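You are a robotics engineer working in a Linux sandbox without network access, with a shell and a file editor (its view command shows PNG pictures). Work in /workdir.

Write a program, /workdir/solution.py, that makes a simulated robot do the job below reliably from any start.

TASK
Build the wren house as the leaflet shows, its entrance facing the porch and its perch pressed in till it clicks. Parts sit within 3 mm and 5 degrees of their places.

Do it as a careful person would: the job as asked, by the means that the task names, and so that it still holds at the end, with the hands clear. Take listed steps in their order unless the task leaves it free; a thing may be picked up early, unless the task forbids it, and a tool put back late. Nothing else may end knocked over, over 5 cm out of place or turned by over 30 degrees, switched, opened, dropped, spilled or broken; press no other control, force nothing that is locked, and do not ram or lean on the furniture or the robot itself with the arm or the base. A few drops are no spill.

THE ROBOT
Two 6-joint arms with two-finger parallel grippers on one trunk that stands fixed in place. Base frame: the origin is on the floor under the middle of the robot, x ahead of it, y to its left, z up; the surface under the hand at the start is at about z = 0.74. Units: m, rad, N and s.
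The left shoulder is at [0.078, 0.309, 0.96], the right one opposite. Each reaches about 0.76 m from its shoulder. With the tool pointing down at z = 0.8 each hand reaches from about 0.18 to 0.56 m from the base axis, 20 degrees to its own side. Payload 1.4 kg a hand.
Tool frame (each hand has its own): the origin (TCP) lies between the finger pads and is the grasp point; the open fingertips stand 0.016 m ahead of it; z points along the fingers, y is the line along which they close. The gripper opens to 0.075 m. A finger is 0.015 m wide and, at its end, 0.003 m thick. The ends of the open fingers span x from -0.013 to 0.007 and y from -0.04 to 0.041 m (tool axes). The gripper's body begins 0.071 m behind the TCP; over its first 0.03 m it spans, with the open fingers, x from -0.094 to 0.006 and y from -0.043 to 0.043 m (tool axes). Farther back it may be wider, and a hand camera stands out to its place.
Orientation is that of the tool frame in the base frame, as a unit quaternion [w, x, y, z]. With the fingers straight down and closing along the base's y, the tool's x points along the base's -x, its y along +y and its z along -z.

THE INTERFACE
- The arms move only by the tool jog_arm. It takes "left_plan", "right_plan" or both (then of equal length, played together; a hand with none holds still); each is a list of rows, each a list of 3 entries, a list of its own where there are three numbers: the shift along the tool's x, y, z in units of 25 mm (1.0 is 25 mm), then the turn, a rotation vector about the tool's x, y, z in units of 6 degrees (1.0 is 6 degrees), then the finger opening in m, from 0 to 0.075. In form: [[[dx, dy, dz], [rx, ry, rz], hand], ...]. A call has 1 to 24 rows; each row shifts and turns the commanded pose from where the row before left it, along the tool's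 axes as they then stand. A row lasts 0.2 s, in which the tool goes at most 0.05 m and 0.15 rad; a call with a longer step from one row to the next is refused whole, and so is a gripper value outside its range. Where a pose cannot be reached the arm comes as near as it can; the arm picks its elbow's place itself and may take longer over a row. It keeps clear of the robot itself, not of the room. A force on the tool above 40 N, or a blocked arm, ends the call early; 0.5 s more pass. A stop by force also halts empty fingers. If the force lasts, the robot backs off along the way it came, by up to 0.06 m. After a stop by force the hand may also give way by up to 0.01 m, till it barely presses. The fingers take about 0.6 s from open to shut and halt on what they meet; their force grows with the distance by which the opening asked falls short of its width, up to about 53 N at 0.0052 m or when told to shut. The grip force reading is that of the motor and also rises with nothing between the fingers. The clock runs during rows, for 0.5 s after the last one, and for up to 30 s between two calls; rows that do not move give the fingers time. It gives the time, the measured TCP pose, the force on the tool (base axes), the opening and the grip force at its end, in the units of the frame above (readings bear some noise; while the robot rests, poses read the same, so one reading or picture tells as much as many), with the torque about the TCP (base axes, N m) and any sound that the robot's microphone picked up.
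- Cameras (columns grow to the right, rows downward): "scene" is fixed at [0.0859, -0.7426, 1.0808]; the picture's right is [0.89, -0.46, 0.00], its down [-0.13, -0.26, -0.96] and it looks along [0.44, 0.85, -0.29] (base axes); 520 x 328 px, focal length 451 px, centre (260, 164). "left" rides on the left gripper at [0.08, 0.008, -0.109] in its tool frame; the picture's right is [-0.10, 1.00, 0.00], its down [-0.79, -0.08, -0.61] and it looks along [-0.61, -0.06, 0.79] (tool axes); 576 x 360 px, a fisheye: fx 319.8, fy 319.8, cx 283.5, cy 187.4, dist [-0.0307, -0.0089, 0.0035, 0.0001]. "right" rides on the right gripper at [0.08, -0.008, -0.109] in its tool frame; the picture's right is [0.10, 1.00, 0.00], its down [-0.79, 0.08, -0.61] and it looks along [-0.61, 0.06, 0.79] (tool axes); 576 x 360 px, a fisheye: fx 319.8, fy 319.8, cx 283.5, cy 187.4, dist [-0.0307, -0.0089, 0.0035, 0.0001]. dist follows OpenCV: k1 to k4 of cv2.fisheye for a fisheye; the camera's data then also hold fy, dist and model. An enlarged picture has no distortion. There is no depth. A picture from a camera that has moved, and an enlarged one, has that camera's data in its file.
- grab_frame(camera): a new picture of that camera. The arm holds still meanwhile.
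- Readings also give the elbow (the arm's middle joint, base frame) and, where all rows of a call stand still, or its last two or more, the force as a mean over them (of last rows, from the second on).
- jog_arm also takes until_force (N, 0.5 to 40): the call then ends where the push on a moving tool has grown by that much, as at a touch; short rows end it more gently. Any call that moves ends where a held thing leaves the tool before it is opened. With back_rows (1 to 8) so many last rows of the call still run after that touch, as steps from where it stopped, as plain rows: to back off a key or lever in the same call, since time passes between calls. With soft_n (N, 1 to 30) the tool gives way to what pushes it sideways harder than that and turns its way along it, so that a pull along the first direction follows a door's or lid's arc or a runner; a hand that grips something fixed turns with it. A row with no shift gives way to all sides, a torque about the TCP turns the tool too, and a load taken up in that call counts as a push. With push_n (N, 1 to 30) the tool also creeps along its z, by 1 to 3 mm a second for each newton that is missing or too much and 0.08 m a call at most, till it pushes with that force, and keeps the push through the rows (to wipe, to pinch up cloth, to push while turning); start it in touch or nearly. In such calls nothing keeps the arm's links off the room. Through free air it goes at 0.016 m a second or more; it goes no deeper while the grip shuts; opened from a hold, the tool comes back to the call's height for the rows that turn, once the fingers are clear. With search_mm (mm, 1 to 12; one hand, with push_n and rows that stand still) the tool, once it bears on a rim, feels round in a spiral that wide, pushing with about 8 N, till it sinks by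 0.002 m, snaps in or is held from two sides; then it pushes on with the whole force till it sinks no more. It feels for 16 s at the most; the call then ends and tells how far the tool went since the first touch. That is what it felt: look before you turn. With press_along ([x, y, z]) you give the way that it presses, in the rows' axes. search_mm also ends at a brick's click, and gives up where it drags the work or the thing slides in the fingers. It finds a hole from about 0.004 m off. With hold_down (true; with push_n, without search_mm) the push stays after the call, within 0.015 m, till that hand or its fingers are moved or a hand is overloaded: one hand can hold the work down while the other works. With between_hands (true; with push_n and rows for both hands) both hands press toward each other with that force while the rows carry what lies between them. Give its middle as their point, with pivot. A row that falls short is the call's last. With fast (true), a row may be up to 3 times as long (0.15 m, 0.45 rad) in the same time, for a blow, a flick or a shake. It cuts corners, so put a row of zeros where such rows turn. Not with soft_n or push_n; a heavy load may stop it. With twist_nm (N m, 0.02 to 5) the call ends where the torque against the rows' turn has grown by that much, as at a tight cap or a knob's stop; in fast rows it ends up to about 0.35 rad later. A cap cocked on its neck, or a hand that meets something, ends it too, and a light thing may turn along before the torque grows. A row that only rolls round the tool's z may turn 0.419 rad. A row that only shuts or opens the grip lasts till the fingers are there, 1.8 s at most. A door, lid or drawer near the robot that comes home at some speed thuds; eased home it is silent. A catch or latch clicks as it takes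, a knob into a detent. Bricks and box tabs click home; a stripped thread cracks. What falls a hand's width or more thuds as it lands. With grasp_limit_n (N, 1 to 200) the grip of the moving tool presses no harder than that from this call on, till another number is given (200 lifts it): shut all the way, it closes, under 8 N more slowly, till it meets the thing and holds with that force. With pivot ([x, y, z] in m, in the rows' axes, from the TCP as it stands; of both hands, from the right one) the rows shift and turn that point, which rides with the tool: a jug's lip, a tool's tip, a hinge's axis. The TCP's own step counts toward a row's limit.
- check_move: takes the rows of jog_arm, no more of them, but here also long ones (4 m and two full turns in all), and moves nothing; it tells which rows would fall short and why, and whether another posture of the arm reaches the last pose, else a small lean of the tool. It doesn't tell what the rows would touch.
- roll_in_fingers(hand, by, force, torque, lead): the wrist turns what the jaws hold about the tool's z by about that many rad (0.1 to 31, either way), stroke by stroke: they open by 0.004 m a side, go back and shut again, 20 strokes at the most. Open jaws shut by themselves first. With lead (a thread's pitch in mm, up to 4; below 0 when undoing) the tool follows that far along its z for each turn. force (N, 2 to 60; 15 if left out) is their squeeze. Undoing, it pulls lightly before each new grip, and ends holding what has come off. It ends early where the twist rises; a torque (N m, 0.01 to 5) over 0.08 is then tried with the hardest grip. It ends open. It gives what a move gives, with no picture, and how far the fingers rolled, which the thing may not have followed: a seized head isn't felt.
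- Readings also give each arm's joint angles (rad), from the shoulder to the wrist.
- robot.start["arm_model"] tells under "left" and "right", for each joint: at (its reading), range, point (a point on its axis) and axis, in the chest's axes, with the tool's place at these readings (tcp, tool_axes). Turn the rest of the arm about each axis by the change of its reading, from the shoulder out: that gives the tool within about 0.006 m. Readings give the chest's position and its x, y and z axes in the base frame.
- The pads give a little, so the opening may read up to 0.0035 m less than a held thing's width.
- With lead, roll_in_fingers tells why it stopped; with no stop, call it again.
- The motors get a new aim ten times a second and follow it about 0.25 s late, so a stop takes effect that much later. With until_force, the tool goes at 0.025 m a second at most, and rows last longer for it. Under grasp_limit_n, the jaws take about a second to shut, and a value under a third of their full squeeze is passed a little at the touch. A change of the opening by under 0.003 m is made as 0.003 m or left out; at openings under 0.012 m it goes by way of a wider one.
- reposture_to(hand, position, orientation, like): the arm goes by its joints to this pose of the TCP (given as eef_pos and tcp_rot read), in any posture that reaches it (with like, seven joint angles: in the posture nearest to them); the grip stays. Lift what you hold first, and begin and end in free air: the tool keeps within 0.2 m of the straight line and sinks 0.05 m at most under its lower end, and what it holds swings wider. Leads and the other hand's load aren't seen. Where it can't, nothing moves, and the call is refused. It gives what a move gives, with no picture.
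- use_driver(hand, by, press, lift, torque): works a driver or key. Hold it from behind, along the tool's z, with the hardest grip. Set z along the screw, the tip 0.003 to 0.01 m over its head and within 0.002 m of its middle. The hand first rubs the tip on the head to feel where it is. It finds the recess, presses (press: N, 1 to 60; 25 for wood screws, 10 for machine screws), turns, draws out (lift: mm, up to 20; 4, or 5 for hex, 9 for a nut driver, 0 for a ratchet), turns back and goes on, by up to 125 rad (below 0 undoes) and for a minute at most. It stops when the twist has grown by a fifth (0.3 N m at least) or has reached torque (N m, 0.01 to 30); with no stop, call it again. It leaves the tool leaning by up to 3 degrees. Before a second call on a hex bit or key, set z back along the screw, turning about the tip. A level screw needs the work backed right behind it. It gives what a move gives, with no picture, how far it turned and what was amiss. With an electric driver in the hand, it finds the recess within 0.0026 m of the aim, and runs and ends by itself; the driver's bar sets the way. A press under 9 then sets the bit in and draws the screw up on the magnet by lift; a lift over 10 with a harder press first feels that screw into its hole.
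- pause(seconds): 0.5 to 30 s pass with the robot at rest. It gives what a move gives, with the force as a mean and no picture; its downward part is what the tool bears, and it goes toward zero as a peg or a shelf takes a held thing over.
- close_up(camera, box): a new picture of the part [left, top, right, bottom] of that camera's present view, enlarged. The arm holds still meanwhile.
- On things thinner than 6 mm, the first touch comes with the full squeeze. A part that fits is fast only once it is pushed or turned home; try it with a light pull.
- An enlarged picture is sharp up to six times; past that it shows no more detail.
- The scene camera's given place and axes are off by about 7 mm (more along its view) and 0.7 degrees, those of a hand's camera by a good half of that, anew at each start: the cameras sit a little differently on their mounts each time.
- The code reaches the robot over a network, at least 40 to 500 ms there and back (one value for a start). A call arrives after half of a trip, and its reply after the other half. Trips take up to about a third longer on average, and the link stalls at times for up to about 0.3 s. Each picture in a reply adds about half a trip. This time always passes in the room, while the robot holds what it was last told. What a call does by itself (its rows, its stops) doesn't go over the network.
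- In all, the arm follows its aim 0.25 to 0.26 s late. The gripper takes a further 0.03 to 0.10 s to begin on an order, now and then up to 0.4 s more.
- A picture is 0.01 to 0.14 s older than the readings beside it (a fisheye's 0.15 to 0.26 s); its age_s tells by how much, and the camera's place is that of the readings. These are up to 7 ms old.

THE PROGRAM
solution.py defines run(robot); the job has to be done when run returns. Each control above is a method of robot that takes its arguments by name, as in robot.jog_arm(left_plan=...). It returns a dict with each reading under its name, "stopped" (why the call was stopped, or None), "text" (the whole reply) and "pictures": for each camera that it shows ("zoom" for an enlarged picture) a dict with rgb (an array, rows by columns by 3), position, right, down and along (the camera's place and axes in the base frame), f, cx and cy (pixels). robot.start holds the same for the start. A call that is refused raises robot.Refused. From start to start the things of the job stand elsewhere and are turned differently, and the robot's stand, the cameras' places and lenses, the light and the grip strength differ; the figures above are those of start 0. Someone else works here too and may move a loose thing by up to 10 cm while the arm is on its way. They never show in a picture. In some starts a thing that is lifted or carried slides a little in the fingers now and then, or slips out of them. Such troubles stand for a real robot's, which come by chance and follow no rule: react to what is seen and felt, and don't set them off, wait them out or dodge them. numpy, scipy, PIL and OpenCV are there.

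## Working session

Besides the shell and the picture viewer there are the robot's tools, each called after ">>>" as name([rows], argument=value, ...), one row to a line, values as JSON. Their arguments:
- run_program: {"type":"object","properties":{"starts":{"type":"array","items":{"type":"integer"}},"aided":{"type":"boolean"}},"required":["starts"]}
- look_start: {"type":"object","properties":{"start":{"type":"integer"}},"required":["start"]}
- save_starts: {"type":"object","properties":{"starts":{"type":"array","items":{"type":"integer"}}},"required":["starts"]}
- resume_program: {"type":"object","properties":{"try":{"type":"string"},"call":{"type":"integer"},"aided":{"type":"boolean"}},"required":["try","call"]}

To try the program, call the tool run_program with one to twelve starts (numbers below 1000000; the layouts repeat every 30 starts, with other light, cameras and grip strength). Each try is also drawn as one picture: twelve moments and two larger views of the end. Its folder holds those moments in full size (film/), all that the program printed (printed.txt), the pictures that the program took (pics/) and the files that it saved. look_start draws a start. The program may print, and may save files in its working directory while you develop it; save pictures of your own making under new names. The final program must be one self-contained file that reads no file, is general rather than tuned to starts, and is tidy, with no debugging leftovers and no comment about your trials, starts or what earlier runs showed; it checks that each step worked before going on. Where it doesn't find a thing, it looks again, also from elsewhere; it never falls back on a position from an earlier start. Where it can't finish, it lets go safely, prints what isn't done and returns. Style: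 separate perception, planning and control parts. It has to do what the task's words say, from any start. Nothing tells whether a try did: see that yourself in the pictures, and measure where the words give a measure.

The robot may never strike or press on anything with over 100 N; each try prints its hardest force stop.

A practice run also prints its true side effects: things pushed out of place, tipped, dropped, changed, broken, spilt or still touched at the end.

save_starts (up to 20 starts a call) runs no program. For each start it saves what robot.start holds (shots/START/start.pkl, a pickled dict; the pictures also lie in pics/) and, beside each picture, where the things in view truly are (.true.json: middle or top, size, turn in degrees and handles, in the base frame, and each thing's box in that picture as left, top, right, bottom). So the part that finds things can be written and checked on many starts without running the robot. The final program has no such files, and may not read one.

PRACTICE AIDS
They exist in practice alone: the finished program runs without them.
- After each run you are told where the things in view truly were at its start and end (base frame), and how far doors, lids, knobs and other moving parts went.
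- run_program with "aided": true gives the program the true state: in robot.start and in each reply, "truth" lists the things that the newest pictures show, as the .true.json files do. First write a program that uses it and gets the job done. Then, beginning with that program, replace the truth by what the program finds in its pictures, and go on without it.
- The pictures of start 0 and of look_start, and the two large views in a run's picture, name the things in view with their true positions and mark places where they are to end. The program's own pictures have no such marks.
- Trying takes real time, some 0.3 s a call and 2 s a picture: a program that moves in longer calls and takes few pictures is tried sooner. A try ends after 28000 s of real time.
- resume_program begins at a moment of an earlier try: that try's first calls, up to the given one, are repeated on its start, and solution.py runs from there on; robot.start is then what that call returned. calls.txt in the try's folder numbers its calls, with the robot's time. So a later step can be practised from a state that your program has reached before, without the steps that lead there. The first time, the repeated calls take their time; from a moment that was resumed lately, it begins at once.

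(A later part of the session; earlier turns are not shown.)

```bash
cd /workdir/src; cat a_geometry.py b_parts.py
```

```text
import re
from contextlib import contextmanager
from dataclasses import dataclass, replace
from functools import lru_cache
from itertools import permutations, product, takewhile

import cv2
import numpy as np
from scipy.ndimage import gaussian_filter1d
from scipy.sparse.csgraph import dijkstra
from scipy.spatial import ConvexHull
from scipy.spatial.distance import cdist
from scipy.spatial.transform import Rotation

# ======================================================================================================================
# Geometry. Poses are 4 x 4 matrices in metres; a twist is a shift followed by a rotation vector.
# ======================================================================================================================

MM = 0.001
HANDS = ("left", "right")
OTHER = {"left": "right", "right": "left"}
SAME = np.eye(4)


def unit(v):
    v = np.asarray(v, float)
    return v / np.linalg.norm(v, axis=-1, keepdims=True)


def pose(R=None, p=None):
    T = np.eye(4)
    if R is not None:
        T[:3, :3] = R
    if p is not None:
        T[:3, 3] = p
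    return T


def shift(x=0.0, y=0.0, z=0.0):
    """A shift, given in mm."""
    return pose(None, (x * MM, y * MM, z * MM))


def turn(axis, degrees):
    return pose(spin("xyz".index(axis), np.radians(degrees)))


def spin(axis, angles):
    """Rotation matrices about the axis 0, 1 or 2, for an angle or an array of them."""
    c, s = np.cos(angles), np.sin(angles)
    i, j = (axis + 1) % 3, (axis + 2) % 3
    R = np.zeros(np.shape(angles) + (3, 3))
    R[..., axis, axis], R[..., i, i], R[..., j, j], R[..., j, i], R[..., i, j] = 1, c, c, s, -s
    return R


def rot(v):
    """The rotation matrix of a rotation vector."""
    angle = float(np.sqrt(v[0] * v[0] + v[1] * v[1] + v[2] * v[2]))
    if angle < 1e-12:
        return np.eye(3)
    x, y, z = v[0] / angle, v[1] / angle, v[2] / angle
    K = np.array([[0, -z, y], [z, 0, -x], [-y, x, 0]])
    return np.eye(3) + np.sin(angle) * K + (1 - np.cos(angle)) * K @ K


def rotvec(R):
    w = np.array([R[2, 1] - R[1, 2], R[0, 2] - R[2, 0], R[1, 0] - R[0, 1]]) / 2
    s, c = np.linalg.norm(w), (R[0, 0] + R[1, 1] + R[2, 2] - 1) / 2
    if c < -0.95:
        return Rotation.from_matrix(R[:3, :3]).as_rotvec()
    return w if s < 1e-9 else w * np.arctan2(s, c) / s


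def twist(x):
    return pose(rot(x[3:]), x[:3])


def twist_of(T):
    return np.r_[T[:3, 3], rotvec(T)]


def inv(T):
    return np.linalg.inv(T)


def apply(T, points):
    return np.asarray(points, float) @ np.swapaxes(T[..., :3, :3], -1, -2) + (T[:3, 3] if T.ndim == 2 else T[..., None, :3, 3])


def apart(A, B):
    """How many mm and degrees lie between two poses."""
    x = twist_of(inv(A) @ B)
    return np.linalg.norm(x[:3]) / MM, np.degrees(np.linalg.norm(x[3:]))


def between(A, B, count):
    """So many poses along the straight way from A to B, the last of them B."""
    x = twist_of(inv(A) @ B)
    return np.array([A @ twist(x * k / count) for k in range(1, count + 1)])


def doubt(mm, degrees):
    """The covariance of a pose that is known to so many mm and degrees (one figure, or one for each axis)."""
    return np.diag(np.r_[np.broadcast_to(mm, 3) * MM, np.radians(np.broadcast_to(degrees, 3))] ** 2.0)


def carry_over(T):
    """The matrix that turns a small twist of a frame into the twist of the frame at T in it."""
    R, p = T[:3, :3].T, T[:3, 3]
    return np.block([[R, R @ np.cross(np.eye(3), p).T], [np.zeros((3, 3)), R]])


DOWN = turn("y", 180)
from a_geometry import *

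# ======================================================================================================================
# Models of the kit and of the hand, drawn in mm
# ======================================================================================================================

COLOURS = ["orange", "red", "cream", "teal", "wood", "dowel", "grey"]
SHARP, SMOOTH, RIM = 0, 1, 2


def rect(x0, x1, y0, y1):
    return [(x0, y0), (x1, y0), (x1, y1), (x0, y1)]


class Shape:
    """A thing as convex solids, which hide and collide, and as points along its edges, which are seen."""

    def __init__(self, name, colour):
        self.name, self.main_colour = name, colour
        self.solids, self.corners, self._rows = [], [], []

    def solid(self, points):
        points = np.asarray(points, float) * MM
        self.solids.append(np.unique(np.round(ConvexHull(points).equations, 6), axis=0))
        self.corners.append(points)

    def box(self, x0, x1, y0, y1, z0, z1):
        self.solid([(x, y, z) for x, y in rect(x0, x1, y0, y1) for z in (z0, z1)])
        return self

    def edge(self, a, b, n1, n2, colour=None, kind=SHARP, spacing=3.0):
        """The edge from a to b between the faces with the normals n1 and n2."""
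        a, b = np.asarray(a, float), np.asarray(b, float)
        length = np.linalg.norm(b - a)
        count = max(1, round(length / spacing))
        for s in (np.arange(count) + 0.5) / count:
            self._rows.append(np.r_[(a + s * (b - a)) * MM, (b - a) / length, n1, n2, kind,
                                    COLOURS.index(colour or self.main_colour)])

    def prism(self, outline, lo, hi, axes, colour=None, skip=(), spacing=3.0):
        """outline runs anticlockwise in axes[0:2] and is drawn out along axes[2]. Faces in skip get no edges."""
        order = ["xyz".index(c) for c in axes]

        def at(u, v, w):
            p = np.zeros(3)
            p[order] = u, v, w
            return p

        self.solid([at(u, v, w) for u, v in outline for w in (lo, hi)])
        sides = list(zip(outline, outline[1:] + outline[:1]))
        normals = [unit(at(b[1] - a[1], a[0] - b[0], 0)) for a, b in sides]
        for i, (a, b) in enumerate(sides):
            following = (i + 1) % len(sides)
            for name, w, sign in (("lo", lo, -1), ("hi", hi, 1)):
                if i not in skip and name not in skip:
                    self.edge(at(*a, w), at(*b, w), normals[i], at(0, 0, sign), colour, spacing=spacing)
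            if i not in skip and following not in skip:
                self.edge(at(*b, lo), at(*b, hi), normals[i], normals[following], colour, spacing=0.4 * spacing)
        return self

    def rod(self, start, axis, profile, colour=None, spacing=1.5, sides=16):
        """A convex body of revolution; profile lists (distance along the axis, radius)."""
        axis = unit(axis)
        u = unit(np.cross(axis, [0, 1, 0] if abs(axis[1]) < 0.7 else [1, 0, 0]))
        v = np.cross(axis, u)

        def radial(k):
            return np.cos(2 * np.pi * k / sides) * u + np.sin(2 * np.pi * k / sides) * v

        def at(i, k):
            return np.asarray(start, float) + profile[i][0] * axis + profile[i][1] * radial(k)

        def face(i, k):
            if i < 0 or i >= len(profile) - 1:
                return -axis if i < 0 else axis
            (s0, r0), (s1, r1) = profile[i], profile[i + 1]
            return unit((s1 - s0) * radial(k + 0.5) + (r0 - r1) * axis)

        self.solid([at(i, k) for i in range(len(profile)) for k in range(0, sides, 2)])
        for k in range(sides):
            for i in range(len(profile)):
                self.edge(at(i, k), at(i, k + 1), face(i - 1, k), face(i, k), colour, SMOOTH, spacing)
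                if i + 1 < len(profile):
                    self.edge(at(i, k), at(i + 1, k), face(i, k - 1), face(i, k), colour, SMOOTH, spacing)
        return self

    def opening(self, loop, normal, spacing=2.0):
        """The rim of a slot in the face with this normal."""
        loop = np.asarray(loop, float)
        for a, b in zip(loop, np.roll(loop, -1, axis=0)):
            wall = unit(np.cross(normal, b - a))
            self.edge(a, b, normal, wall * np.sign(wall @ (loop.mean(0) - a)), None, RIM, spacing)

    def hole(self, centre, normal, radius, sides=16):
        u = unit(np.cross(normal, [1, 0, 0]))
        a = 2 * np.pi * np.arange(sides)[:, None] / sides
        ring = np.cos(a) * u + np.sin(a) * np.cross(normal, u)
        self.opening(centre + radius / np.cos(np.pi / sides) * ring, normal, 3.0)

    def done(self):
        rows = np.array(self._rows).reshape(-1, 14)
        self.points, self.along, self.n1, self.n2 = (rows[:, i:i + 3] for i in (0, 3, 6, 9))
        self.kind, self.colour = rows[:, 12].astype(int), rows[:, 13].astype(int)
        every = np.vstack(self.corners)
        self.lo, self.hi = every.min(0), every.max(0)
        self.middle = (self.lo + self.hi) / 2
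        self.radius = np.linalg.norm(every - self.middle, axis=1).max()
        self.skin = self.points[np.unique(np.round(self.points / (9 * MM)), axis=0, return_index=True)[1]]
        return self


SLOPE = 35.0
SLOPE_PEG = np.array([36.0, 95 + 19 * np.tan(np.radians(SLOPE))])
RIDGE = 95 + 43 * np.tan(np.radians(SLOPE))
TAB = 14.0
PERCH_HEIGHT = 36.0
RING = np.array([0, 0, 75]) * MM


def floor_shape():
    """The origin is on top, amid the four slots; the porch lies toward -y."""
    shape = Shape("floor", "orange").prism(rect(-75, 75, -100, 70), -18, 0, "xyz")
    for side in (-50, 50):
        shape.opening([(x, side + y, 0) for x, y in rect(-28.5, 28.5, -5.5, 5.5)], (0, 0, 1))
        shape.opening([(side + x, y, 0) for x, y in rect(-5.5, 5.5, -20.5, 20.5)], (0, 0, 1))
    return shape.done()


def add_tab(shape, half):
    shape.prism([(1.5 - half, -TAB), (half - 1.5, -TAB), (half, 1.5 - TAB), (half, 0), (-half, 0), (-half, 1.5 - TAB)],
                -5, 5, "xzy", "wood", skip=(3,))


def gable_shape(entrance):
    """The origin is amid the lower edge; the entrance's ring faces -y."""
    shape = Shape("entrance gable" if entrance else "plain gable", "red")
    shape.prism([(-55, 0), (55, 0), (55, 95), (12, RIDGE), (-12, RIDGE), (-55, 95)], -5, 5, "xzy")
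    add_tab(shape, 28)
    shape.rod((0, 0, RIDGE), (0, 0, 1), [(0, 3), (13, 3), (14, 2)], "wood")
    for side in (-1, 1):
        normal = (side * np.sin(np.radians(SLOPE)), 0, np.cos(np.radians(SLOPE)))
        shape.rod((side * SLOPE_PEG[0], 0, SLOPE_PEG[1]), normal, [(0, 3), (11, 3), (12, 2)], "wood")
    if entrance:
        shape.hole(np.array([0, -5, PERCH_HEIGHT]), (0, -1, 0), 3.7)
        shape.solid([(21 * np.cos(a), y, 75 + 21 * np.sin(a)) for a in np.arange(8) * np.pi / 4 for y in (-7, -5)])
    return shape.done()


def wall_shape():
    shape = Shape("wall", "cream").prism(rect(-44, 44, 0, 91), -5, 5, "xzy")
    add_tab(shape, 20)
    return shape.done()


def panel_shape():
    """The origin is amid the underside; +x runs up the roof."""
    shape = Shape("roof panel", "teal").prism(rect(-39, 39, -76, 76), 0, 8, "xyz")
    shape.prism(rect(-39, 21, -7, 7), 8, 20, "xyz", skip=("lo",), spacing=2)
    for y in (-50, 50):
        shape.hole(np.array([11, y, 8]), (0, 0, 1), 3.8)
    return shape.done()


def beam_shape():
    shape = Shape("ridge beam", "orange").prism(rect(-23, 23, -80, 80), 10, 18, "xyz")
    shape.prism(rect(-9.5, 9.5, -79.5, 79.5), 0, 10, "xyz", skip=("hi",))
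    for y in (-50, 50):
        shape.hole(np.array([0, y, 18]), (0, 0, 1), 3.85)
    return shape.done()


def perch_shape():
    """The origin is at the shoulder; the thin tip points along +x."""
    shape = Shape("perch", "dowel").rod((0, 0, 0), (1, 0, 0), [(-36, 4.8), (-35.5, 5.6), (-34.3, 6), (0, 6)], spacing=1.0)
    return shape.rod((0, 0, 0), (1, 0, 0), [(0, 3.6), (7.5, 3.6), (9, 2.4)], spacing=0.7).done()


def tray_shape():
    """The origin is on top, amid the mat, whose edges are the ones looked for."""
    shape, corners = Shape("tray", "grey").box(-125, 125, -150, 150, -9, 0), [(x, y, 0) for x, y in rect(-120, 120, -145, 145)]
    for a, b in zip(corners, corners[1:] + corners[:1]):
        shape.edge(a, b, (0, 0, 1), unit(np.add(a, b) - (0, 0, 9999)), spacing=6)
    return shape.done()


# A finger, from its tip to its root: z, the x of its back edge, and its thickness. Its front edge is at x = 6.
FINGER = np.array([(16, -5, 2.5), (12, -8.5, 3.1), (-8, -26.5, 6.6), (-14, -32, 7.9), (-25, -42, 12.3),
                   (-38, -61, 17.5), (-52, -82, 24.5), (-62, -95, 24.5)])


@lru_cache(maxsize=None)
def hand_shape(gap):
    """The hand, in the tool's frame, with the edges that its own camera sees."""
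    shape = Shape("hand", "grey").box(-94, 8, -50, 50, -101, -60)
    for side in (-1, 1):
        def at(x, thickness, z):
            return x, side * (gap / MM / 2 + thickness), z

        shape.solid([at(x, t, z) for z, back, thick in FINGER for x in (back, 6) for t in (0, thick)])
        shape.edge(at(6, 2.92, 13), at(5.97, 6.64, -8), (1, 0, 0), (0, side, 3), spacing=1)
        shape.edge(at(6.46, 7.88, -14), at(6.85, 17.49, -38), (1, 0, 0), (0, side, 3), spacing=1)
        shape.edge(at(6, 0.7, 15.7), at(6, 1.9, 15.7), (1, 0, 0), (0, 0, 1), spacing=0.15)
    return shape.done()


FLOOR, PLAIN, ENTRANCE, WALL = floor_shape(), gable_shape(False), gable_shape(True), wall_shape()
PANEL, BEAM, PERCH = panel_shape(), beam_shape(), perch_shape()
BOARDS = (PLAIN, ENTRANCE, WALL)
BLOCK = Shape("perch block", "wood").prism(rect(-20, 20, -20, 20), 0, 14, "xyz", spacing=2).done()
TRAY = tray_shape()
BORDER = Shape("tray's border", "wood").box(-127, 127, 143, 152, -9, 0).box(-127, 127, -152, -143, -9, 0)
BORDER.box(118, 127, -152, 152, -9, 0).box(-127, -118, -152, 152, -9, 0).done()
RACK = Shape("rack", "wood").prism(rect(-60, 60, -130, 130), -16, 0, "xyz", spacing=8).box(-100, 100, -150, 150, -25, -16).done()
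LEAFLET = Shape("leaflet", "grey").prism([(0, 0), (3, 0), (155, 264), (152, 265)], -210, 210, "yzx", spacing=10).done()
WRIST = Shape("wrist", "grey").box(-86, -2, -42, 42, -260, -101).box(-2, 108, -27, 27, -138, -92).done()
FOREARM = Shape("forearm", "grey").box(-280, 40, -42, 42, -42, 42).done()
STAND = Shape("stand", "grey").box(-92, 158, -500, 500, 827, 900).box(-82, 3, -45, 45, 890, 1600).done()
WORKTOP = Shape("bench", "grey").box(100, 1200, -1000, 1000, 600, 740).done()

BENCH, TRAY_TOP = 740.0, 749.0

# The arms keep farther from the robot's stand unless the work is close to it
FURNITURE, BARE_FURNITURE = ([(STAND, shift(x=spare)), (WORKTOP, SAME)] for spare in (12, 0))

# Where the boards stand in the rack, the perch's block on the tray, and the perch in its block
RACK_SLOTS = [(WALL, shift(0, -105)), (WALL, shift(0, -35)), (ENTRANCE, shift(0, 40)), (PLAIN, shift(0, 110))]
BLOCK_SPOT, IN_BLOCK = shift(80, -105), shift(z=14) @ turn("y", 90)

# How things lie on a level surface at z = 0; the first is the usual one
RESTS = {FLOOR: [shift(z=18)], PANEL: [SAME], BEAM: [SAME, shift(z=18) @ turn("y", 180)], PERCH: [shift(z=6)],
         RACK: [shift(z=25)], TRAY: [shift(z=9)], LEAFLET: [SAME]}
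RESTS.update({board: [shift(z=5) @ turn("x", 90), shift(z=5) @ turn("x", -90)] for board in BOARDS})


def set_on_level(shape, T):
    """The pose T raised or lowered till the shape touches the level z = 0."""
    return pose(None, (0, 0, -apply(T, np.vstack(shape.corners))[:, 2].min())) @ T


def leanings(shape):
    """Poses on a level surface at z = 0 with one side of a shape up after another, in steps of about 35 degrees."""
    return [set_on_level(shape, turn("x", tilt) @ turn("z", around)) for tilt in range(0, 181, 30)
            for around in np.arange(0, 359, 360 / max(1, 2 * round(5 * np.sin(np.radians(tilt)))))
            if around < 180 or len(LIKE_TURNS[shape]) == 1]


# Where the parts go, in the floor's frame
PLACES = {
    PLAIN: [shift(0, 50, 0)],
    WALL: [shift(x, 0, 0) @ turn("z", 90) for x in (-50, 50)],
    ENTRANCE: [shift(0, -50, 0)],
    PANEL: [turn("z", a) @ shift(-SLOPE_PEG[0], 0, SLOPE_PEG[1]) @ turn("y", -SLOPE) @ shift(-11) for a in (0, 180)],
    BEAM: [shift(0, 0, RIDGE)],
    PERCH: [shift(0, -55, PERCH_HEIGHT) @ turn("z", 90)],
}
LEAFLET_ORDER = [PLAIN, WALL, WALL, ENTRANCE, PANEL, PANEL, BEAM, PERCH]

# The turns after which a part looks and fits as before
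HALF_TURN = np.array([SAME, turn("z", 180)])
LIKE_TURNS = {FLOOR: SAME[None], PLAIN: HALF_TURN, ENTRANCE: SAME[None], WALL: HALF_TURN, PANEL: SAME[None],
              BEAM: HALF_TURN, PERCH: np.array([turn("x", a) for a in range(0, 360, 15)])}

# The way in which a part goes into its place, in its own frame; how many mm of it are guided; the points that lead
WAYS = {PLAIN: ((0, 0, -1), TAB, [(-28, 0, -TAB), (28, 0, -TAB)]), WALL: ((0, 0, -1), TAB, [(-20, 0, -TAB), (20, 0, -TAB)]),
        PANEL: ((0, 0, -1), 12.0, [(11, -50, 0), (11, 50, 0)]), BEAM: ((0, 0, -1), 14.0, [(0, -50, 0), (0, 50, 0)]),
        PERCH: ((1, 0, 0), 9.0, [(9, 0, 0)])}
WAYS[ENTRANCE] = WAYS[PLAIN]

# Boards that go in close beside others come down this much nearer to the porch
ASIDE = {WALL: shift(y=-9), ENTRANCE: shift(y=-9)}


def drawn_out(shape, mm):
    """The pose of a part that is drawn so many mm out of its place, in the frame of that place."""
    return shift(*-mm * np.array(WAYS[shape][0]))
```

```bash
cd /workdir/src; cat c_vision.py
```

```text
from b_parts import *

# ======================================================================================================================
# Perception: finding the models in pictures
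# ======================================================================================================================

# Colours, as lines with a width in the plane (log R/G, log B/G), once the bench top has been balanced to BENCH_HUE
BENCH_HUE = np.array([-0.17, -0.19])
HUES = {"orange": ((0.45, -0.36), (0.74, -0.80), 0.085), "red": ((0.80, -0.07), (1.40, -0.30), 0.13),
        "cream": ((0.03, -0.17), (0.14, -0.33), 0.06), "teal": ((-0.50, -0.02), (-1.30, -0.05), 0.10),
        "wood": ((0.22, -0.36), (0.50, -0.78), 0.065), "grey": ((0.0, 0.03), (0.15, -0.11), 0.06)}
GLARES = {"cream": (-0.03, 0.0), "wood": (0.05, -0.3), "red": (0.55, -0.05)}  # what overexposure makes of them


def hue_of(rgb):
    logs = np.log(rgb + 6.0)
    return logs[..., [0, 2]] - logs[..., 1:2]


def colour_cast(pictures):
    """How far the colour of the green bench top lies off its usual one in these pictures."""
    rgb = np.vstack([cv2.blur(p["rgb"].astype(np.float32), (3, 3))[::2, ::2].reshape(-1, 3) for p in pictures])
    hue = hue_of(rgb[rgb.max(1) > 45])
    a, b = hue.T
    green = (a < -0.03) & (a > -0.45) & (a + b < -0.24) & (a + b > -0.48)
    return np.median(hue[green], axis=0) - BENCH_HUE if green.sum() > 500 else np.zeros(2)


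def camera_of(picture):
    axes = np.array([picture["right"], picture["down"], picture["along"]]).T
    return pose(Rotation.from_matrix(axes).as_matrix(), picture["position"])


class View:
    """One picture of a hand's camera, taken at the joint angles q with the fingers gap apart.

    camera and tool are the poses of these two in the base frame, as far as they are known.
    """

    def __init__(self, picture, cast, hand, q, gap):
        self.rgb = picture["rgb"].astype(np.float32)
        self.size = np.array(self.rgb.shape[1::-1])
        self.f = np.array([picture["f"], picture.get("fy", picture["f"])], float)
        self.dist = picture["dist"] if picture.get("model") == "fisheye" else None
        self.centre = np.array([picture["cx"], picture["cy"]], float) - 0.5
        self.hue = hue_of(cv2.GaussianBlur(self.rgb, (0, 0), 0.8)) - np.float32(cast)
        slopes = gaussian_filter1d(cv2.blur(self.rgb, (1, 3))[::8], 0.8, axis=1, order=1)
        self.grain = np.median(np.linalg.norm(slopes, axis=2))
        self.hand, self.q, self.fingers = hand, q, hand_shape(round(gap, 4))
        self.camera, self.tool, self._maps = SAME, None, {}

    def own_hand(self):
        return [] if self.tool is None else [(self.fingers, self.tool)]

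    def _bend(self, angle):
        k, a2 = self.dist, angle * angle
        return angle * (1 + a2 * (k[0] + a2 * (k[1] + a2 * (k[2] + a2 * k[3]))))

    def project(self, P):
        """The pixels of points given in the camera's frame."""
        if self.dist is None:
            return P[..., :2] / np.maximum(P[..., 2:], 1e-3) * self.f + self.centre
        r = np.hypot(P[..., 0], P[..., 1]) + 1e-9
        return P[..., :2] * (self._bend(np.minimum(np.arctan2(r, P[..., 2]), 1.5)) / r)[..., None] * self.f + self.centre

    def rays(self, pixels):
        m = (np.asarray(pixels, float) - self.centre) / self.f
        if self.dist is None:
            return unit(np.c_[m, np.ones(len(m))])
        r = np.linalg.norm(m, axis=1, keepdims=True) + 1e-12
        angle = r.copy()
        for _ in range(6):
            angle += r - self._bend(angle)
        return np.c_[m / r * np.sin(angle), np.cos(angle)]

    def inside(self, pixels, margin=3):
        return ((pixels > margin) & (pixels < self.size - 1 - margin)).all(-1)

    def _near_hues(self, a, b, width):
        d = np.subtract(b, a, dtype=np.float32)
        u, v = self.hue[..., 0] - np.float32(a[0]), self.hue[..., 1] - np.float32(a[1])
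        s = np.clip((u * d[0] + v * d[1]) / (d @ d), 0, 1)
        return np.exp(-((u - s * d[0]) ** 2 + (v - s * d[1]) ** 2) / np.float32(2 * width ** 2))

    def likeness(self, colour):
        """For each pixel, from 0 to 1, how well it has that colour. The dowel is of wood, and orange in the shade."""
        if colour == "dowel" and colour not in self._maps:
            shade = np.clip(1.8 - self.rgb.max(2) / 80, 0, 0.7)
            self._maps[colour] = np.maximum(self.likeness("wood"), shade * self.likeness("orange"))
        if colour not in self._maps:
            light, dark, width = HUES[colour]
            self._maps[colour] = self._near_hues(light, dark, width)
            if colour in GLARES:
                glare = np.clip(self.rgb.max(2) / 20 - 10, 0, 1) * self._near_hues(light, GLARES[colour], width)
                self._maps[colour] = np.maximum(self._maps[colour], glare)
        return self._maps[colour]

    def covered(self, bodies):
        """A picture that is 1 where these bodies, a list of (shape, pose), appear."""
        rows, columns = np.mgrid[0.5:self.size[1]:2, 0.5:self.size[0]:2]
        if "rays" not in self._maps:
            self._maps["rays"] = self.rays(np.c_[columns.ravel(), rows.ravel()])
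        mask = hidden(2 * self._maps["rays"], placed(bodies, inv(self.camera)), 0).reshape(rows.shape).astype(np.float32)
        return cv2.dilate(cv2.resize(mask, self.rgb.shape[1::-1], interpolation=cv2.INTER_NEAREST), np.ones((5, 5)))

    def filling(self, shape, T, masked):
        """How much of where a shape at T would appear has its colour, outside of a mask."""
        inside = cv2.erode(self.covered([(shape, T)]), np.ones((7, 7))) * (1 - self.covered(self.own_hand()))
        return (inside * (self.likeness(shape.main_colour) > 0.3) * (1 - masked)).sum() / (inside.sum() + 1)

    def shows(self, points, bodies):
        """Which of these points lie well inside the picture, and behind none of the bodies."""
        P = apply(inv(self.camera), points)
        return self.inside(self.project(P), 20) & ~hidden(P, placed(bodies + self.own_hand(), inv(self.camera)))


def sample(image, pixels):
    return cv2.remap(image, pixels.astype(np.float32), None, cv2.INTER_LINEAR, borderMode=cv2.BORDER_REPLICATE)


def hidden(P, bodies, slack=0.0008):
    """Which of the points P lie behind one of the bodies, all in the camera's frame."""
    reach = np.linalg.norm(P, axis=1)
    rays = P / reach[:, None]
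    out = np.zeros(len(P), bool)
    for shape, T in bodies:
        middle = apply(T, shape.middle)
        near = np.flatnonzero(~out & (middle @ middle - (rays @ middle) ** 2 < shape.radius ** 2))
        if not len(near):
            continue
        eye, local = -T[:3, 3] @ T[:3, :3], rays[near] @ T[:3, :3]
        for planes in shape.solids:
            rate = local @ planes[:, :3].T
            rate[np.abs(rate) < 1e-9] = 1e-9
            t = -(planes[:, :3] @ eye + planes[:, 3]) / rate
            enter = np.where(rate < 0, t, 0.0).max(1)
            leave = np.minimum(np.where(rate > 0, t, np.inf).min(1), reach[near])
            out[near[leave - enter > slack]] = True
    return out


def placed(group, T):
    return [(shape, T @ S) for shape, S in group]


class Outline:
    """The edge points of a group, a list of (shape, pose), that a view should show when the group stands at T."""

    def __init__(self, view, group, T, others=(), whole=False):
        self.view, self.to_camera = view, inv(view.camera)
        T = self.to_camera @ T
        bodies, rows = placed(group, T), []
        for (shape, S), (_, W) in zip(group, bodies):
            sight = unit(-W[:3, 3] @ W[:3, :3] - shape.points)
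            f1, f2 = (shape.n1 * sight).sum(1), (shape.n2 * sight).sum(1)
            front, back = np.maximum(f1, f2), np.minimum(f1, f2)
            crease = (shape.kind == SHARP) & (back > 0)
            keep = np.where(shape.kind == RIM, f1 > 0.25, (front > 0) & ((back <= 0) | (crease & (back > 0.1))))
            outward = np.where(shape.kind[:, None] == RIM, shape.n2, shape.n1 + shape.n2)
            rows.append(np.c_[apply(S, shape.points), shape.along @ S[:3, :3].T, outward @ S[:3, :3].T,
                              shape.kind, crease, shape.colour][keep])
        rows = np.vstack(rows)
        P = apply(T, rows[:, :3])
        keep = (P[:, 2] > 0.02) & (whole | view.inside(view.project(P)))
        keep[keep] = ~hidden(P[keep], bodies + placed([*others, *([] if whole else view.own_hand())], self.to_camera))
        rays = unit(P) @ T[:3, :3]
        across = np.cross(rays, rows[:, 3:6])
        keep &= np.linalg.norm(across, axis=1) > 0.2
        rows, P, across = rows[keep], P[keep], unit(across[keep])
        self.points, self.pixels = rows[:, :3], view.project(P)
        self.across = across * np.where((across * rows[:, 6:9]).sum(1) < 0, -1, 1)[:, None]
        step, out = (view.project(P + 1e-4 * v @ T[:3, :3].T) - self.pixels for v in (rows[:, 3:6], self.across))
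        normal = unit(step[:, ::-1] * [1, -1] + 1e-12)
        self.normal = normal * np.where((out * normal).sum(1) < 0, -1, 1)[:, None]
        self.per_mm = view.f[0] * MM / np.linalg.norm(P, axis=1)
        self.rim, self.crease, self.colour = rows[:, 9] == RIM, rows[:, 10] > 0, rows[:, 11].astype(int)

    def __len__(self):
        return len(self.points)

    def likeness(self, pixels, rows=slice(None)):
        """How well the pixels, a row of them for each point, have that point's colour."""
        out = np.zeros(pixels.shape[:2], np.float32)
        for colour in np.unique(self.colour[rows]):
            mine = self.colour[rows] == colour
            out[mine] = sample(self.view.likeness(COLOURS[colour]), pixels[mine])
        return out

    def silhouette(self, count):
        """The indices of about so many points on the outer contour."""
        rows = np.flatnonzero(~self.crease & ~self.rim)
        return rows[::max(1, len(rows) // count)]

    def find_edges(self, reach):
        """Finds, across each point, the three likeliest edges: their offsets in pixels and their merits."""
        pad = 7
        s = np.arange(-2 * reach - pad, 2 * reach + pad + 1) * 0.5
        line = self.pixels[:, None] + s[None, :, None] * self.normal[:, None]
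        side = self.normal[:, None, ::-1] * [1, -1]
        rgb = sum(sample(self.view.rgb, line + k * side) for k in (-1.0, 0.0, 1.0)) / 3
        slope = np.linalg.norm(gaussian_filter1d(rgb, 1.4, axis=1, order=1), axis=2) * 2
        strength = np.maximum(slope - 2 * self.view.grain, 0) / (gaussian_filter1d(rgb.max(2), 6, axis=1) + 25)
        self.lit = rgb[:, len(s) // 2 - 4].max(1) > 32
        like = self.likeness(line)
        inner = np.maximum(np.roll(like, 4, 1), np.roll(like, 7, 1))
        outer = np.minimum(np.roll(like, -4, 1), np.roll(like, -7, 1))
        fits = np.where(self.crease[:, None], 0.6 * np.minimum(inner, outer),
                        inner * np.where(self.rim[:, None], 1.0, 1 - 0.75 * outer))
        merit = fits * strength / (strength + 0.04) * (strength > 0.005)
        before, after = np.roll(slope, 1, 1), np.roll(slope, -1, 1)
        merit[(slope < before) | (slope <= after) | ~self.view.inside(line, 1)] = 0
        merit[:, :pad] = merit[:, -pad:] = 0
        offsets = s + 0.25 * (before - after) / np.minimum(before - 2 * slope + after, -1e-6)
        best = np.argsort(-merit, axis=1)[:, :3]
        self.merit = np.take_along_axis(merit, best, 1)
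        self.offsets = np.where(self.merit > 0.02, np.take_along_axis(offsets, best, 1), 1e3)

    def match(self, T, scale):
        """Misses against the best edges, in units of their scatter, and their weights; their slopes by a twist of T
        and by the usual swelling of a contour in a picture."""
        T = self.to_camera @ T
        P = apply(T, self.points)
        pixels = self.view.project(P)
        scatter = np.maximum(scale, np.hypot(0.9, 0.3 * self.per_mm))[:, None]
        slopes = np.stack([((self.view.project(P + 1e-5 * axis) - pixels) * self.normal).sum(1) / 1e-5
                           for axis in T[:3, :3].T], 1) / scatter
        misses = (self.offsets - ((pixels - self.pixels) * self.normal).sum(1)[:, None]) / scatter
        weights = self.merit / (1 + misses ** 2) ** 2
        pick = np.argmax(weights, 1)[:, None]
        swelling = ~self.crease * np.hypot(0.35, 0.15 * self.per_mm) / scatter[:, 0]
        return (np.take_along_axis(misses, pick, 1)[:, 0], np.take_along_axis(weights, pick, 1)[:, 0],
                np.c_[slopes, np.cross(self.points, slopes), swelling])

    def promise(self):
        """About the information that a fit of this outline would give."""
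        J = np.c_[self.across / MM, np.cross(self.points, self.across) / MM, 0.25 * ~self.crease]
        return without_swelling(J.T * np.where(self.crease, 0.2, 1.0) @ J)[:6, :6]


def without_swelling(normal):
    """Takes the unknown swelling, the seventh unknown, out of normal equations."""
    return normal - np.outer(normal[:, 6], normal[6]) / (normal[6, 6] + 1)


class Fit:
    """The pose near a guess at which the edges of a group lie best on those in the views.

    share is the part of its visible contour that was found, and count the number of points; information and pull
    are the curvature and the slope of the evidence there, by a twist of the pose.
    """

    TRUST = 0.4

    def __init__(self, views, group, guess, covariance, others=(), reach=14, prior=None):
        prior, stiffness = guess if prior is None else prior, np.linalg.inv(covariance)
        self.pose, self.outlines, self.count, self.share = guess, [], 0, 0.0
        self.information, self.pull = np.zeros((6, 6)), np.zeros(6)
        for reach in [r for r in (24, 14, 7) if r <= reach] + [4, 3]:
            self.outlines = [o for o in (Outline(view, group, self.pose, others) for view in views) if len(o)]
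            if not self.outlines:
                return
            for outline in self.outlines:
                outline.find_edges(reach)
            for scale in np.geomspace(0.7, 0.3, 4) * reach:
                self._weigh(scale)
                strain = stiffness @ twist_of(inv(prior) @ self.pose)
                self.pose = self.pose @ twist(np.linalg.solve(self.information + stiffness, self.pull - strain))
        miss, weight = self._weigh(0)
        found = (np.abs(miss) < 1.3) & (weight > 0.03)
        contour = np.concatenate([~o.crease for o in self.outlines]) & (found | np.concatenate([o.lit for o in self.outlines]))
        self.count, self.share = int(found[contour].sum()), float(found[contour].sum() / max(1, contour.sum()))

    def _weigh(self, scale):
        miss, weight, J = (np.concatenate(x) for x in zip(*(o.match(self.pose, scale) for o in self.outlines)))
        normal = without_swelling(J.T * weight * self.TRUST @ np.c_[J, miss])
        self.information, self.pull = normal[:6, :6], normal[:6, 7]
        return miss, weight

    @property
    def merit(self):
        """Grows with the points found and falls with those missed."""
        return self.count * (1 - 1.5 * (1 / max(self.share, 0.01) - 1))


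def align_by_colour(view, group, T, degrees, others=()):
    """Turns a group about the camera, by up to so many degrees, till its contour has its colour just inside."""
    outline = Outline(view, group, T, others)
    rows = outline.silhouette(250)
    if len(rows) < 20:
        return T
    rays = unit(apply(outline.to_camera @ T, outline.points[rows]))
    middle = unit(rays.mean(0))
    u = unit(np.cross(middle, [0, 1, 0]))
    grid = np.radians(np.linspace(-degrees, degrees, 29))
    turns = np.array([a * u + b * np.cross(middle, u) for a in grid for b in grid])
    pixels = view.project(rays[:, None] + np.cross(turns[None], rays[:, None]))
    depth = (grid[1] - grid[0]) * view.f[0] * outline.normal[rows, None]
    score = sum(outline.likeness(pixels - k * depth, rows) - outline.likeness(pixels + k * depth, rows) for k in (0.8, 1.6))
    score = (score * view.inside(pixels)).mean(0) - 0.1 * (turns ** 2).sum(1) / grid[-1] ** 2
    return view.camera @ pose(rot(turns[np.argmax(score)])) @ outline.to_camera @ T


def coloured_spots(view, colour, height, step, masked):
    """The cells of a level grid at that height which the view shows in this colour, outside of a mask."""
    mask = (view.likeness(colour) > 0.45) & (masked + view.covered(view.own_hand()) == 0)
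    rows, columns = np.nonzero(cv2.dilate(cv2.erode(mask.astype(np.uint8), np.ones((5, 5))), np.ones((13, 13))))
    rays = view.rays(np.c_[columns, rows]) @ view.camera[:3, :3].T
    reach = (height - view.camera[2, 3]) / np.minimum(rays[:, 2], -1e-6)
    spots = (view.camera[:3, 3] + reach[:, None] * rays)[(reach > 0) & (reach < 0.62)]
    spots = spots[(spots[:, 0] > 0.13) & (spots[:, 0] < 0.9) & (np.abs(spots[:, 1]) < 0.7), :2]
    return np.unique(np.round(spots / step), axis=0) * step


def rate_poses(views, group, rest, spots, headings, step, known):
    """(score, pose) of likely poses of a group that lies as rest does, with rest's origin at one of the spots.

    A pose is judged by the colours just inside and just outside of its contour, but where the known bodies are.
    """
    open_parts = [1 - view.covered(known + view.own_hand()) for view in views]
    tiles = np.floor(spots / max(0.13, 12 * step))
    rated = []
    for tile in np.unique(tiles, axis=0):
        mine = np.c_[spots, np.zeros(len(spots))][(tiles == tile).all(1)]
        middle = mine.mean(0)
        for heading in headings:
            T = pose(None, middle) @ turn("z", heading) @ rest
            score = np.zeros(len(mine))
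            for view, open_part in zip(views, open_parts):
                outline = Outline(view, group, T, whole=True)
                rows = outline.silhouette(45)
                if len(rows) < 10:
                    continue
                moves = (mine - middle) @ outline.to_camera[:3, :3].T
                inner, outer = (view.project(apply(outline.to_camera @ T, outline.points[rows] + k * step *
                                                   outline.across[rows])[:, None] + moves) for k in (-1.1, 1.1))
                seen = view.inside(inner) * view.inside(outer) * sample(open_part, inner) * sample(open_part, outer)
                score += (seen * (outline.likeness(inner, rows) - outline.likeness(outer, rows) - 0.25)).mean(0)
            rated += [(score[k], pose(None, mine[k] - middle) @ T) for k in np.argsort(-score)[:2]]
    return rated


def likeliest(rated, step, count):
    """So many of the rated poses, none of them close to a better one."""
    best = []
    for score, T in sorted(rated, key=lambda row: -row[0]):
        if score > 0.06 and len(best) < count and all(max(apart(T, other)[0] * MM / step / 3, apart(T, other)[1] / 25) > 1
                                                      for other in best):
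            best.append(T)
    return best
```

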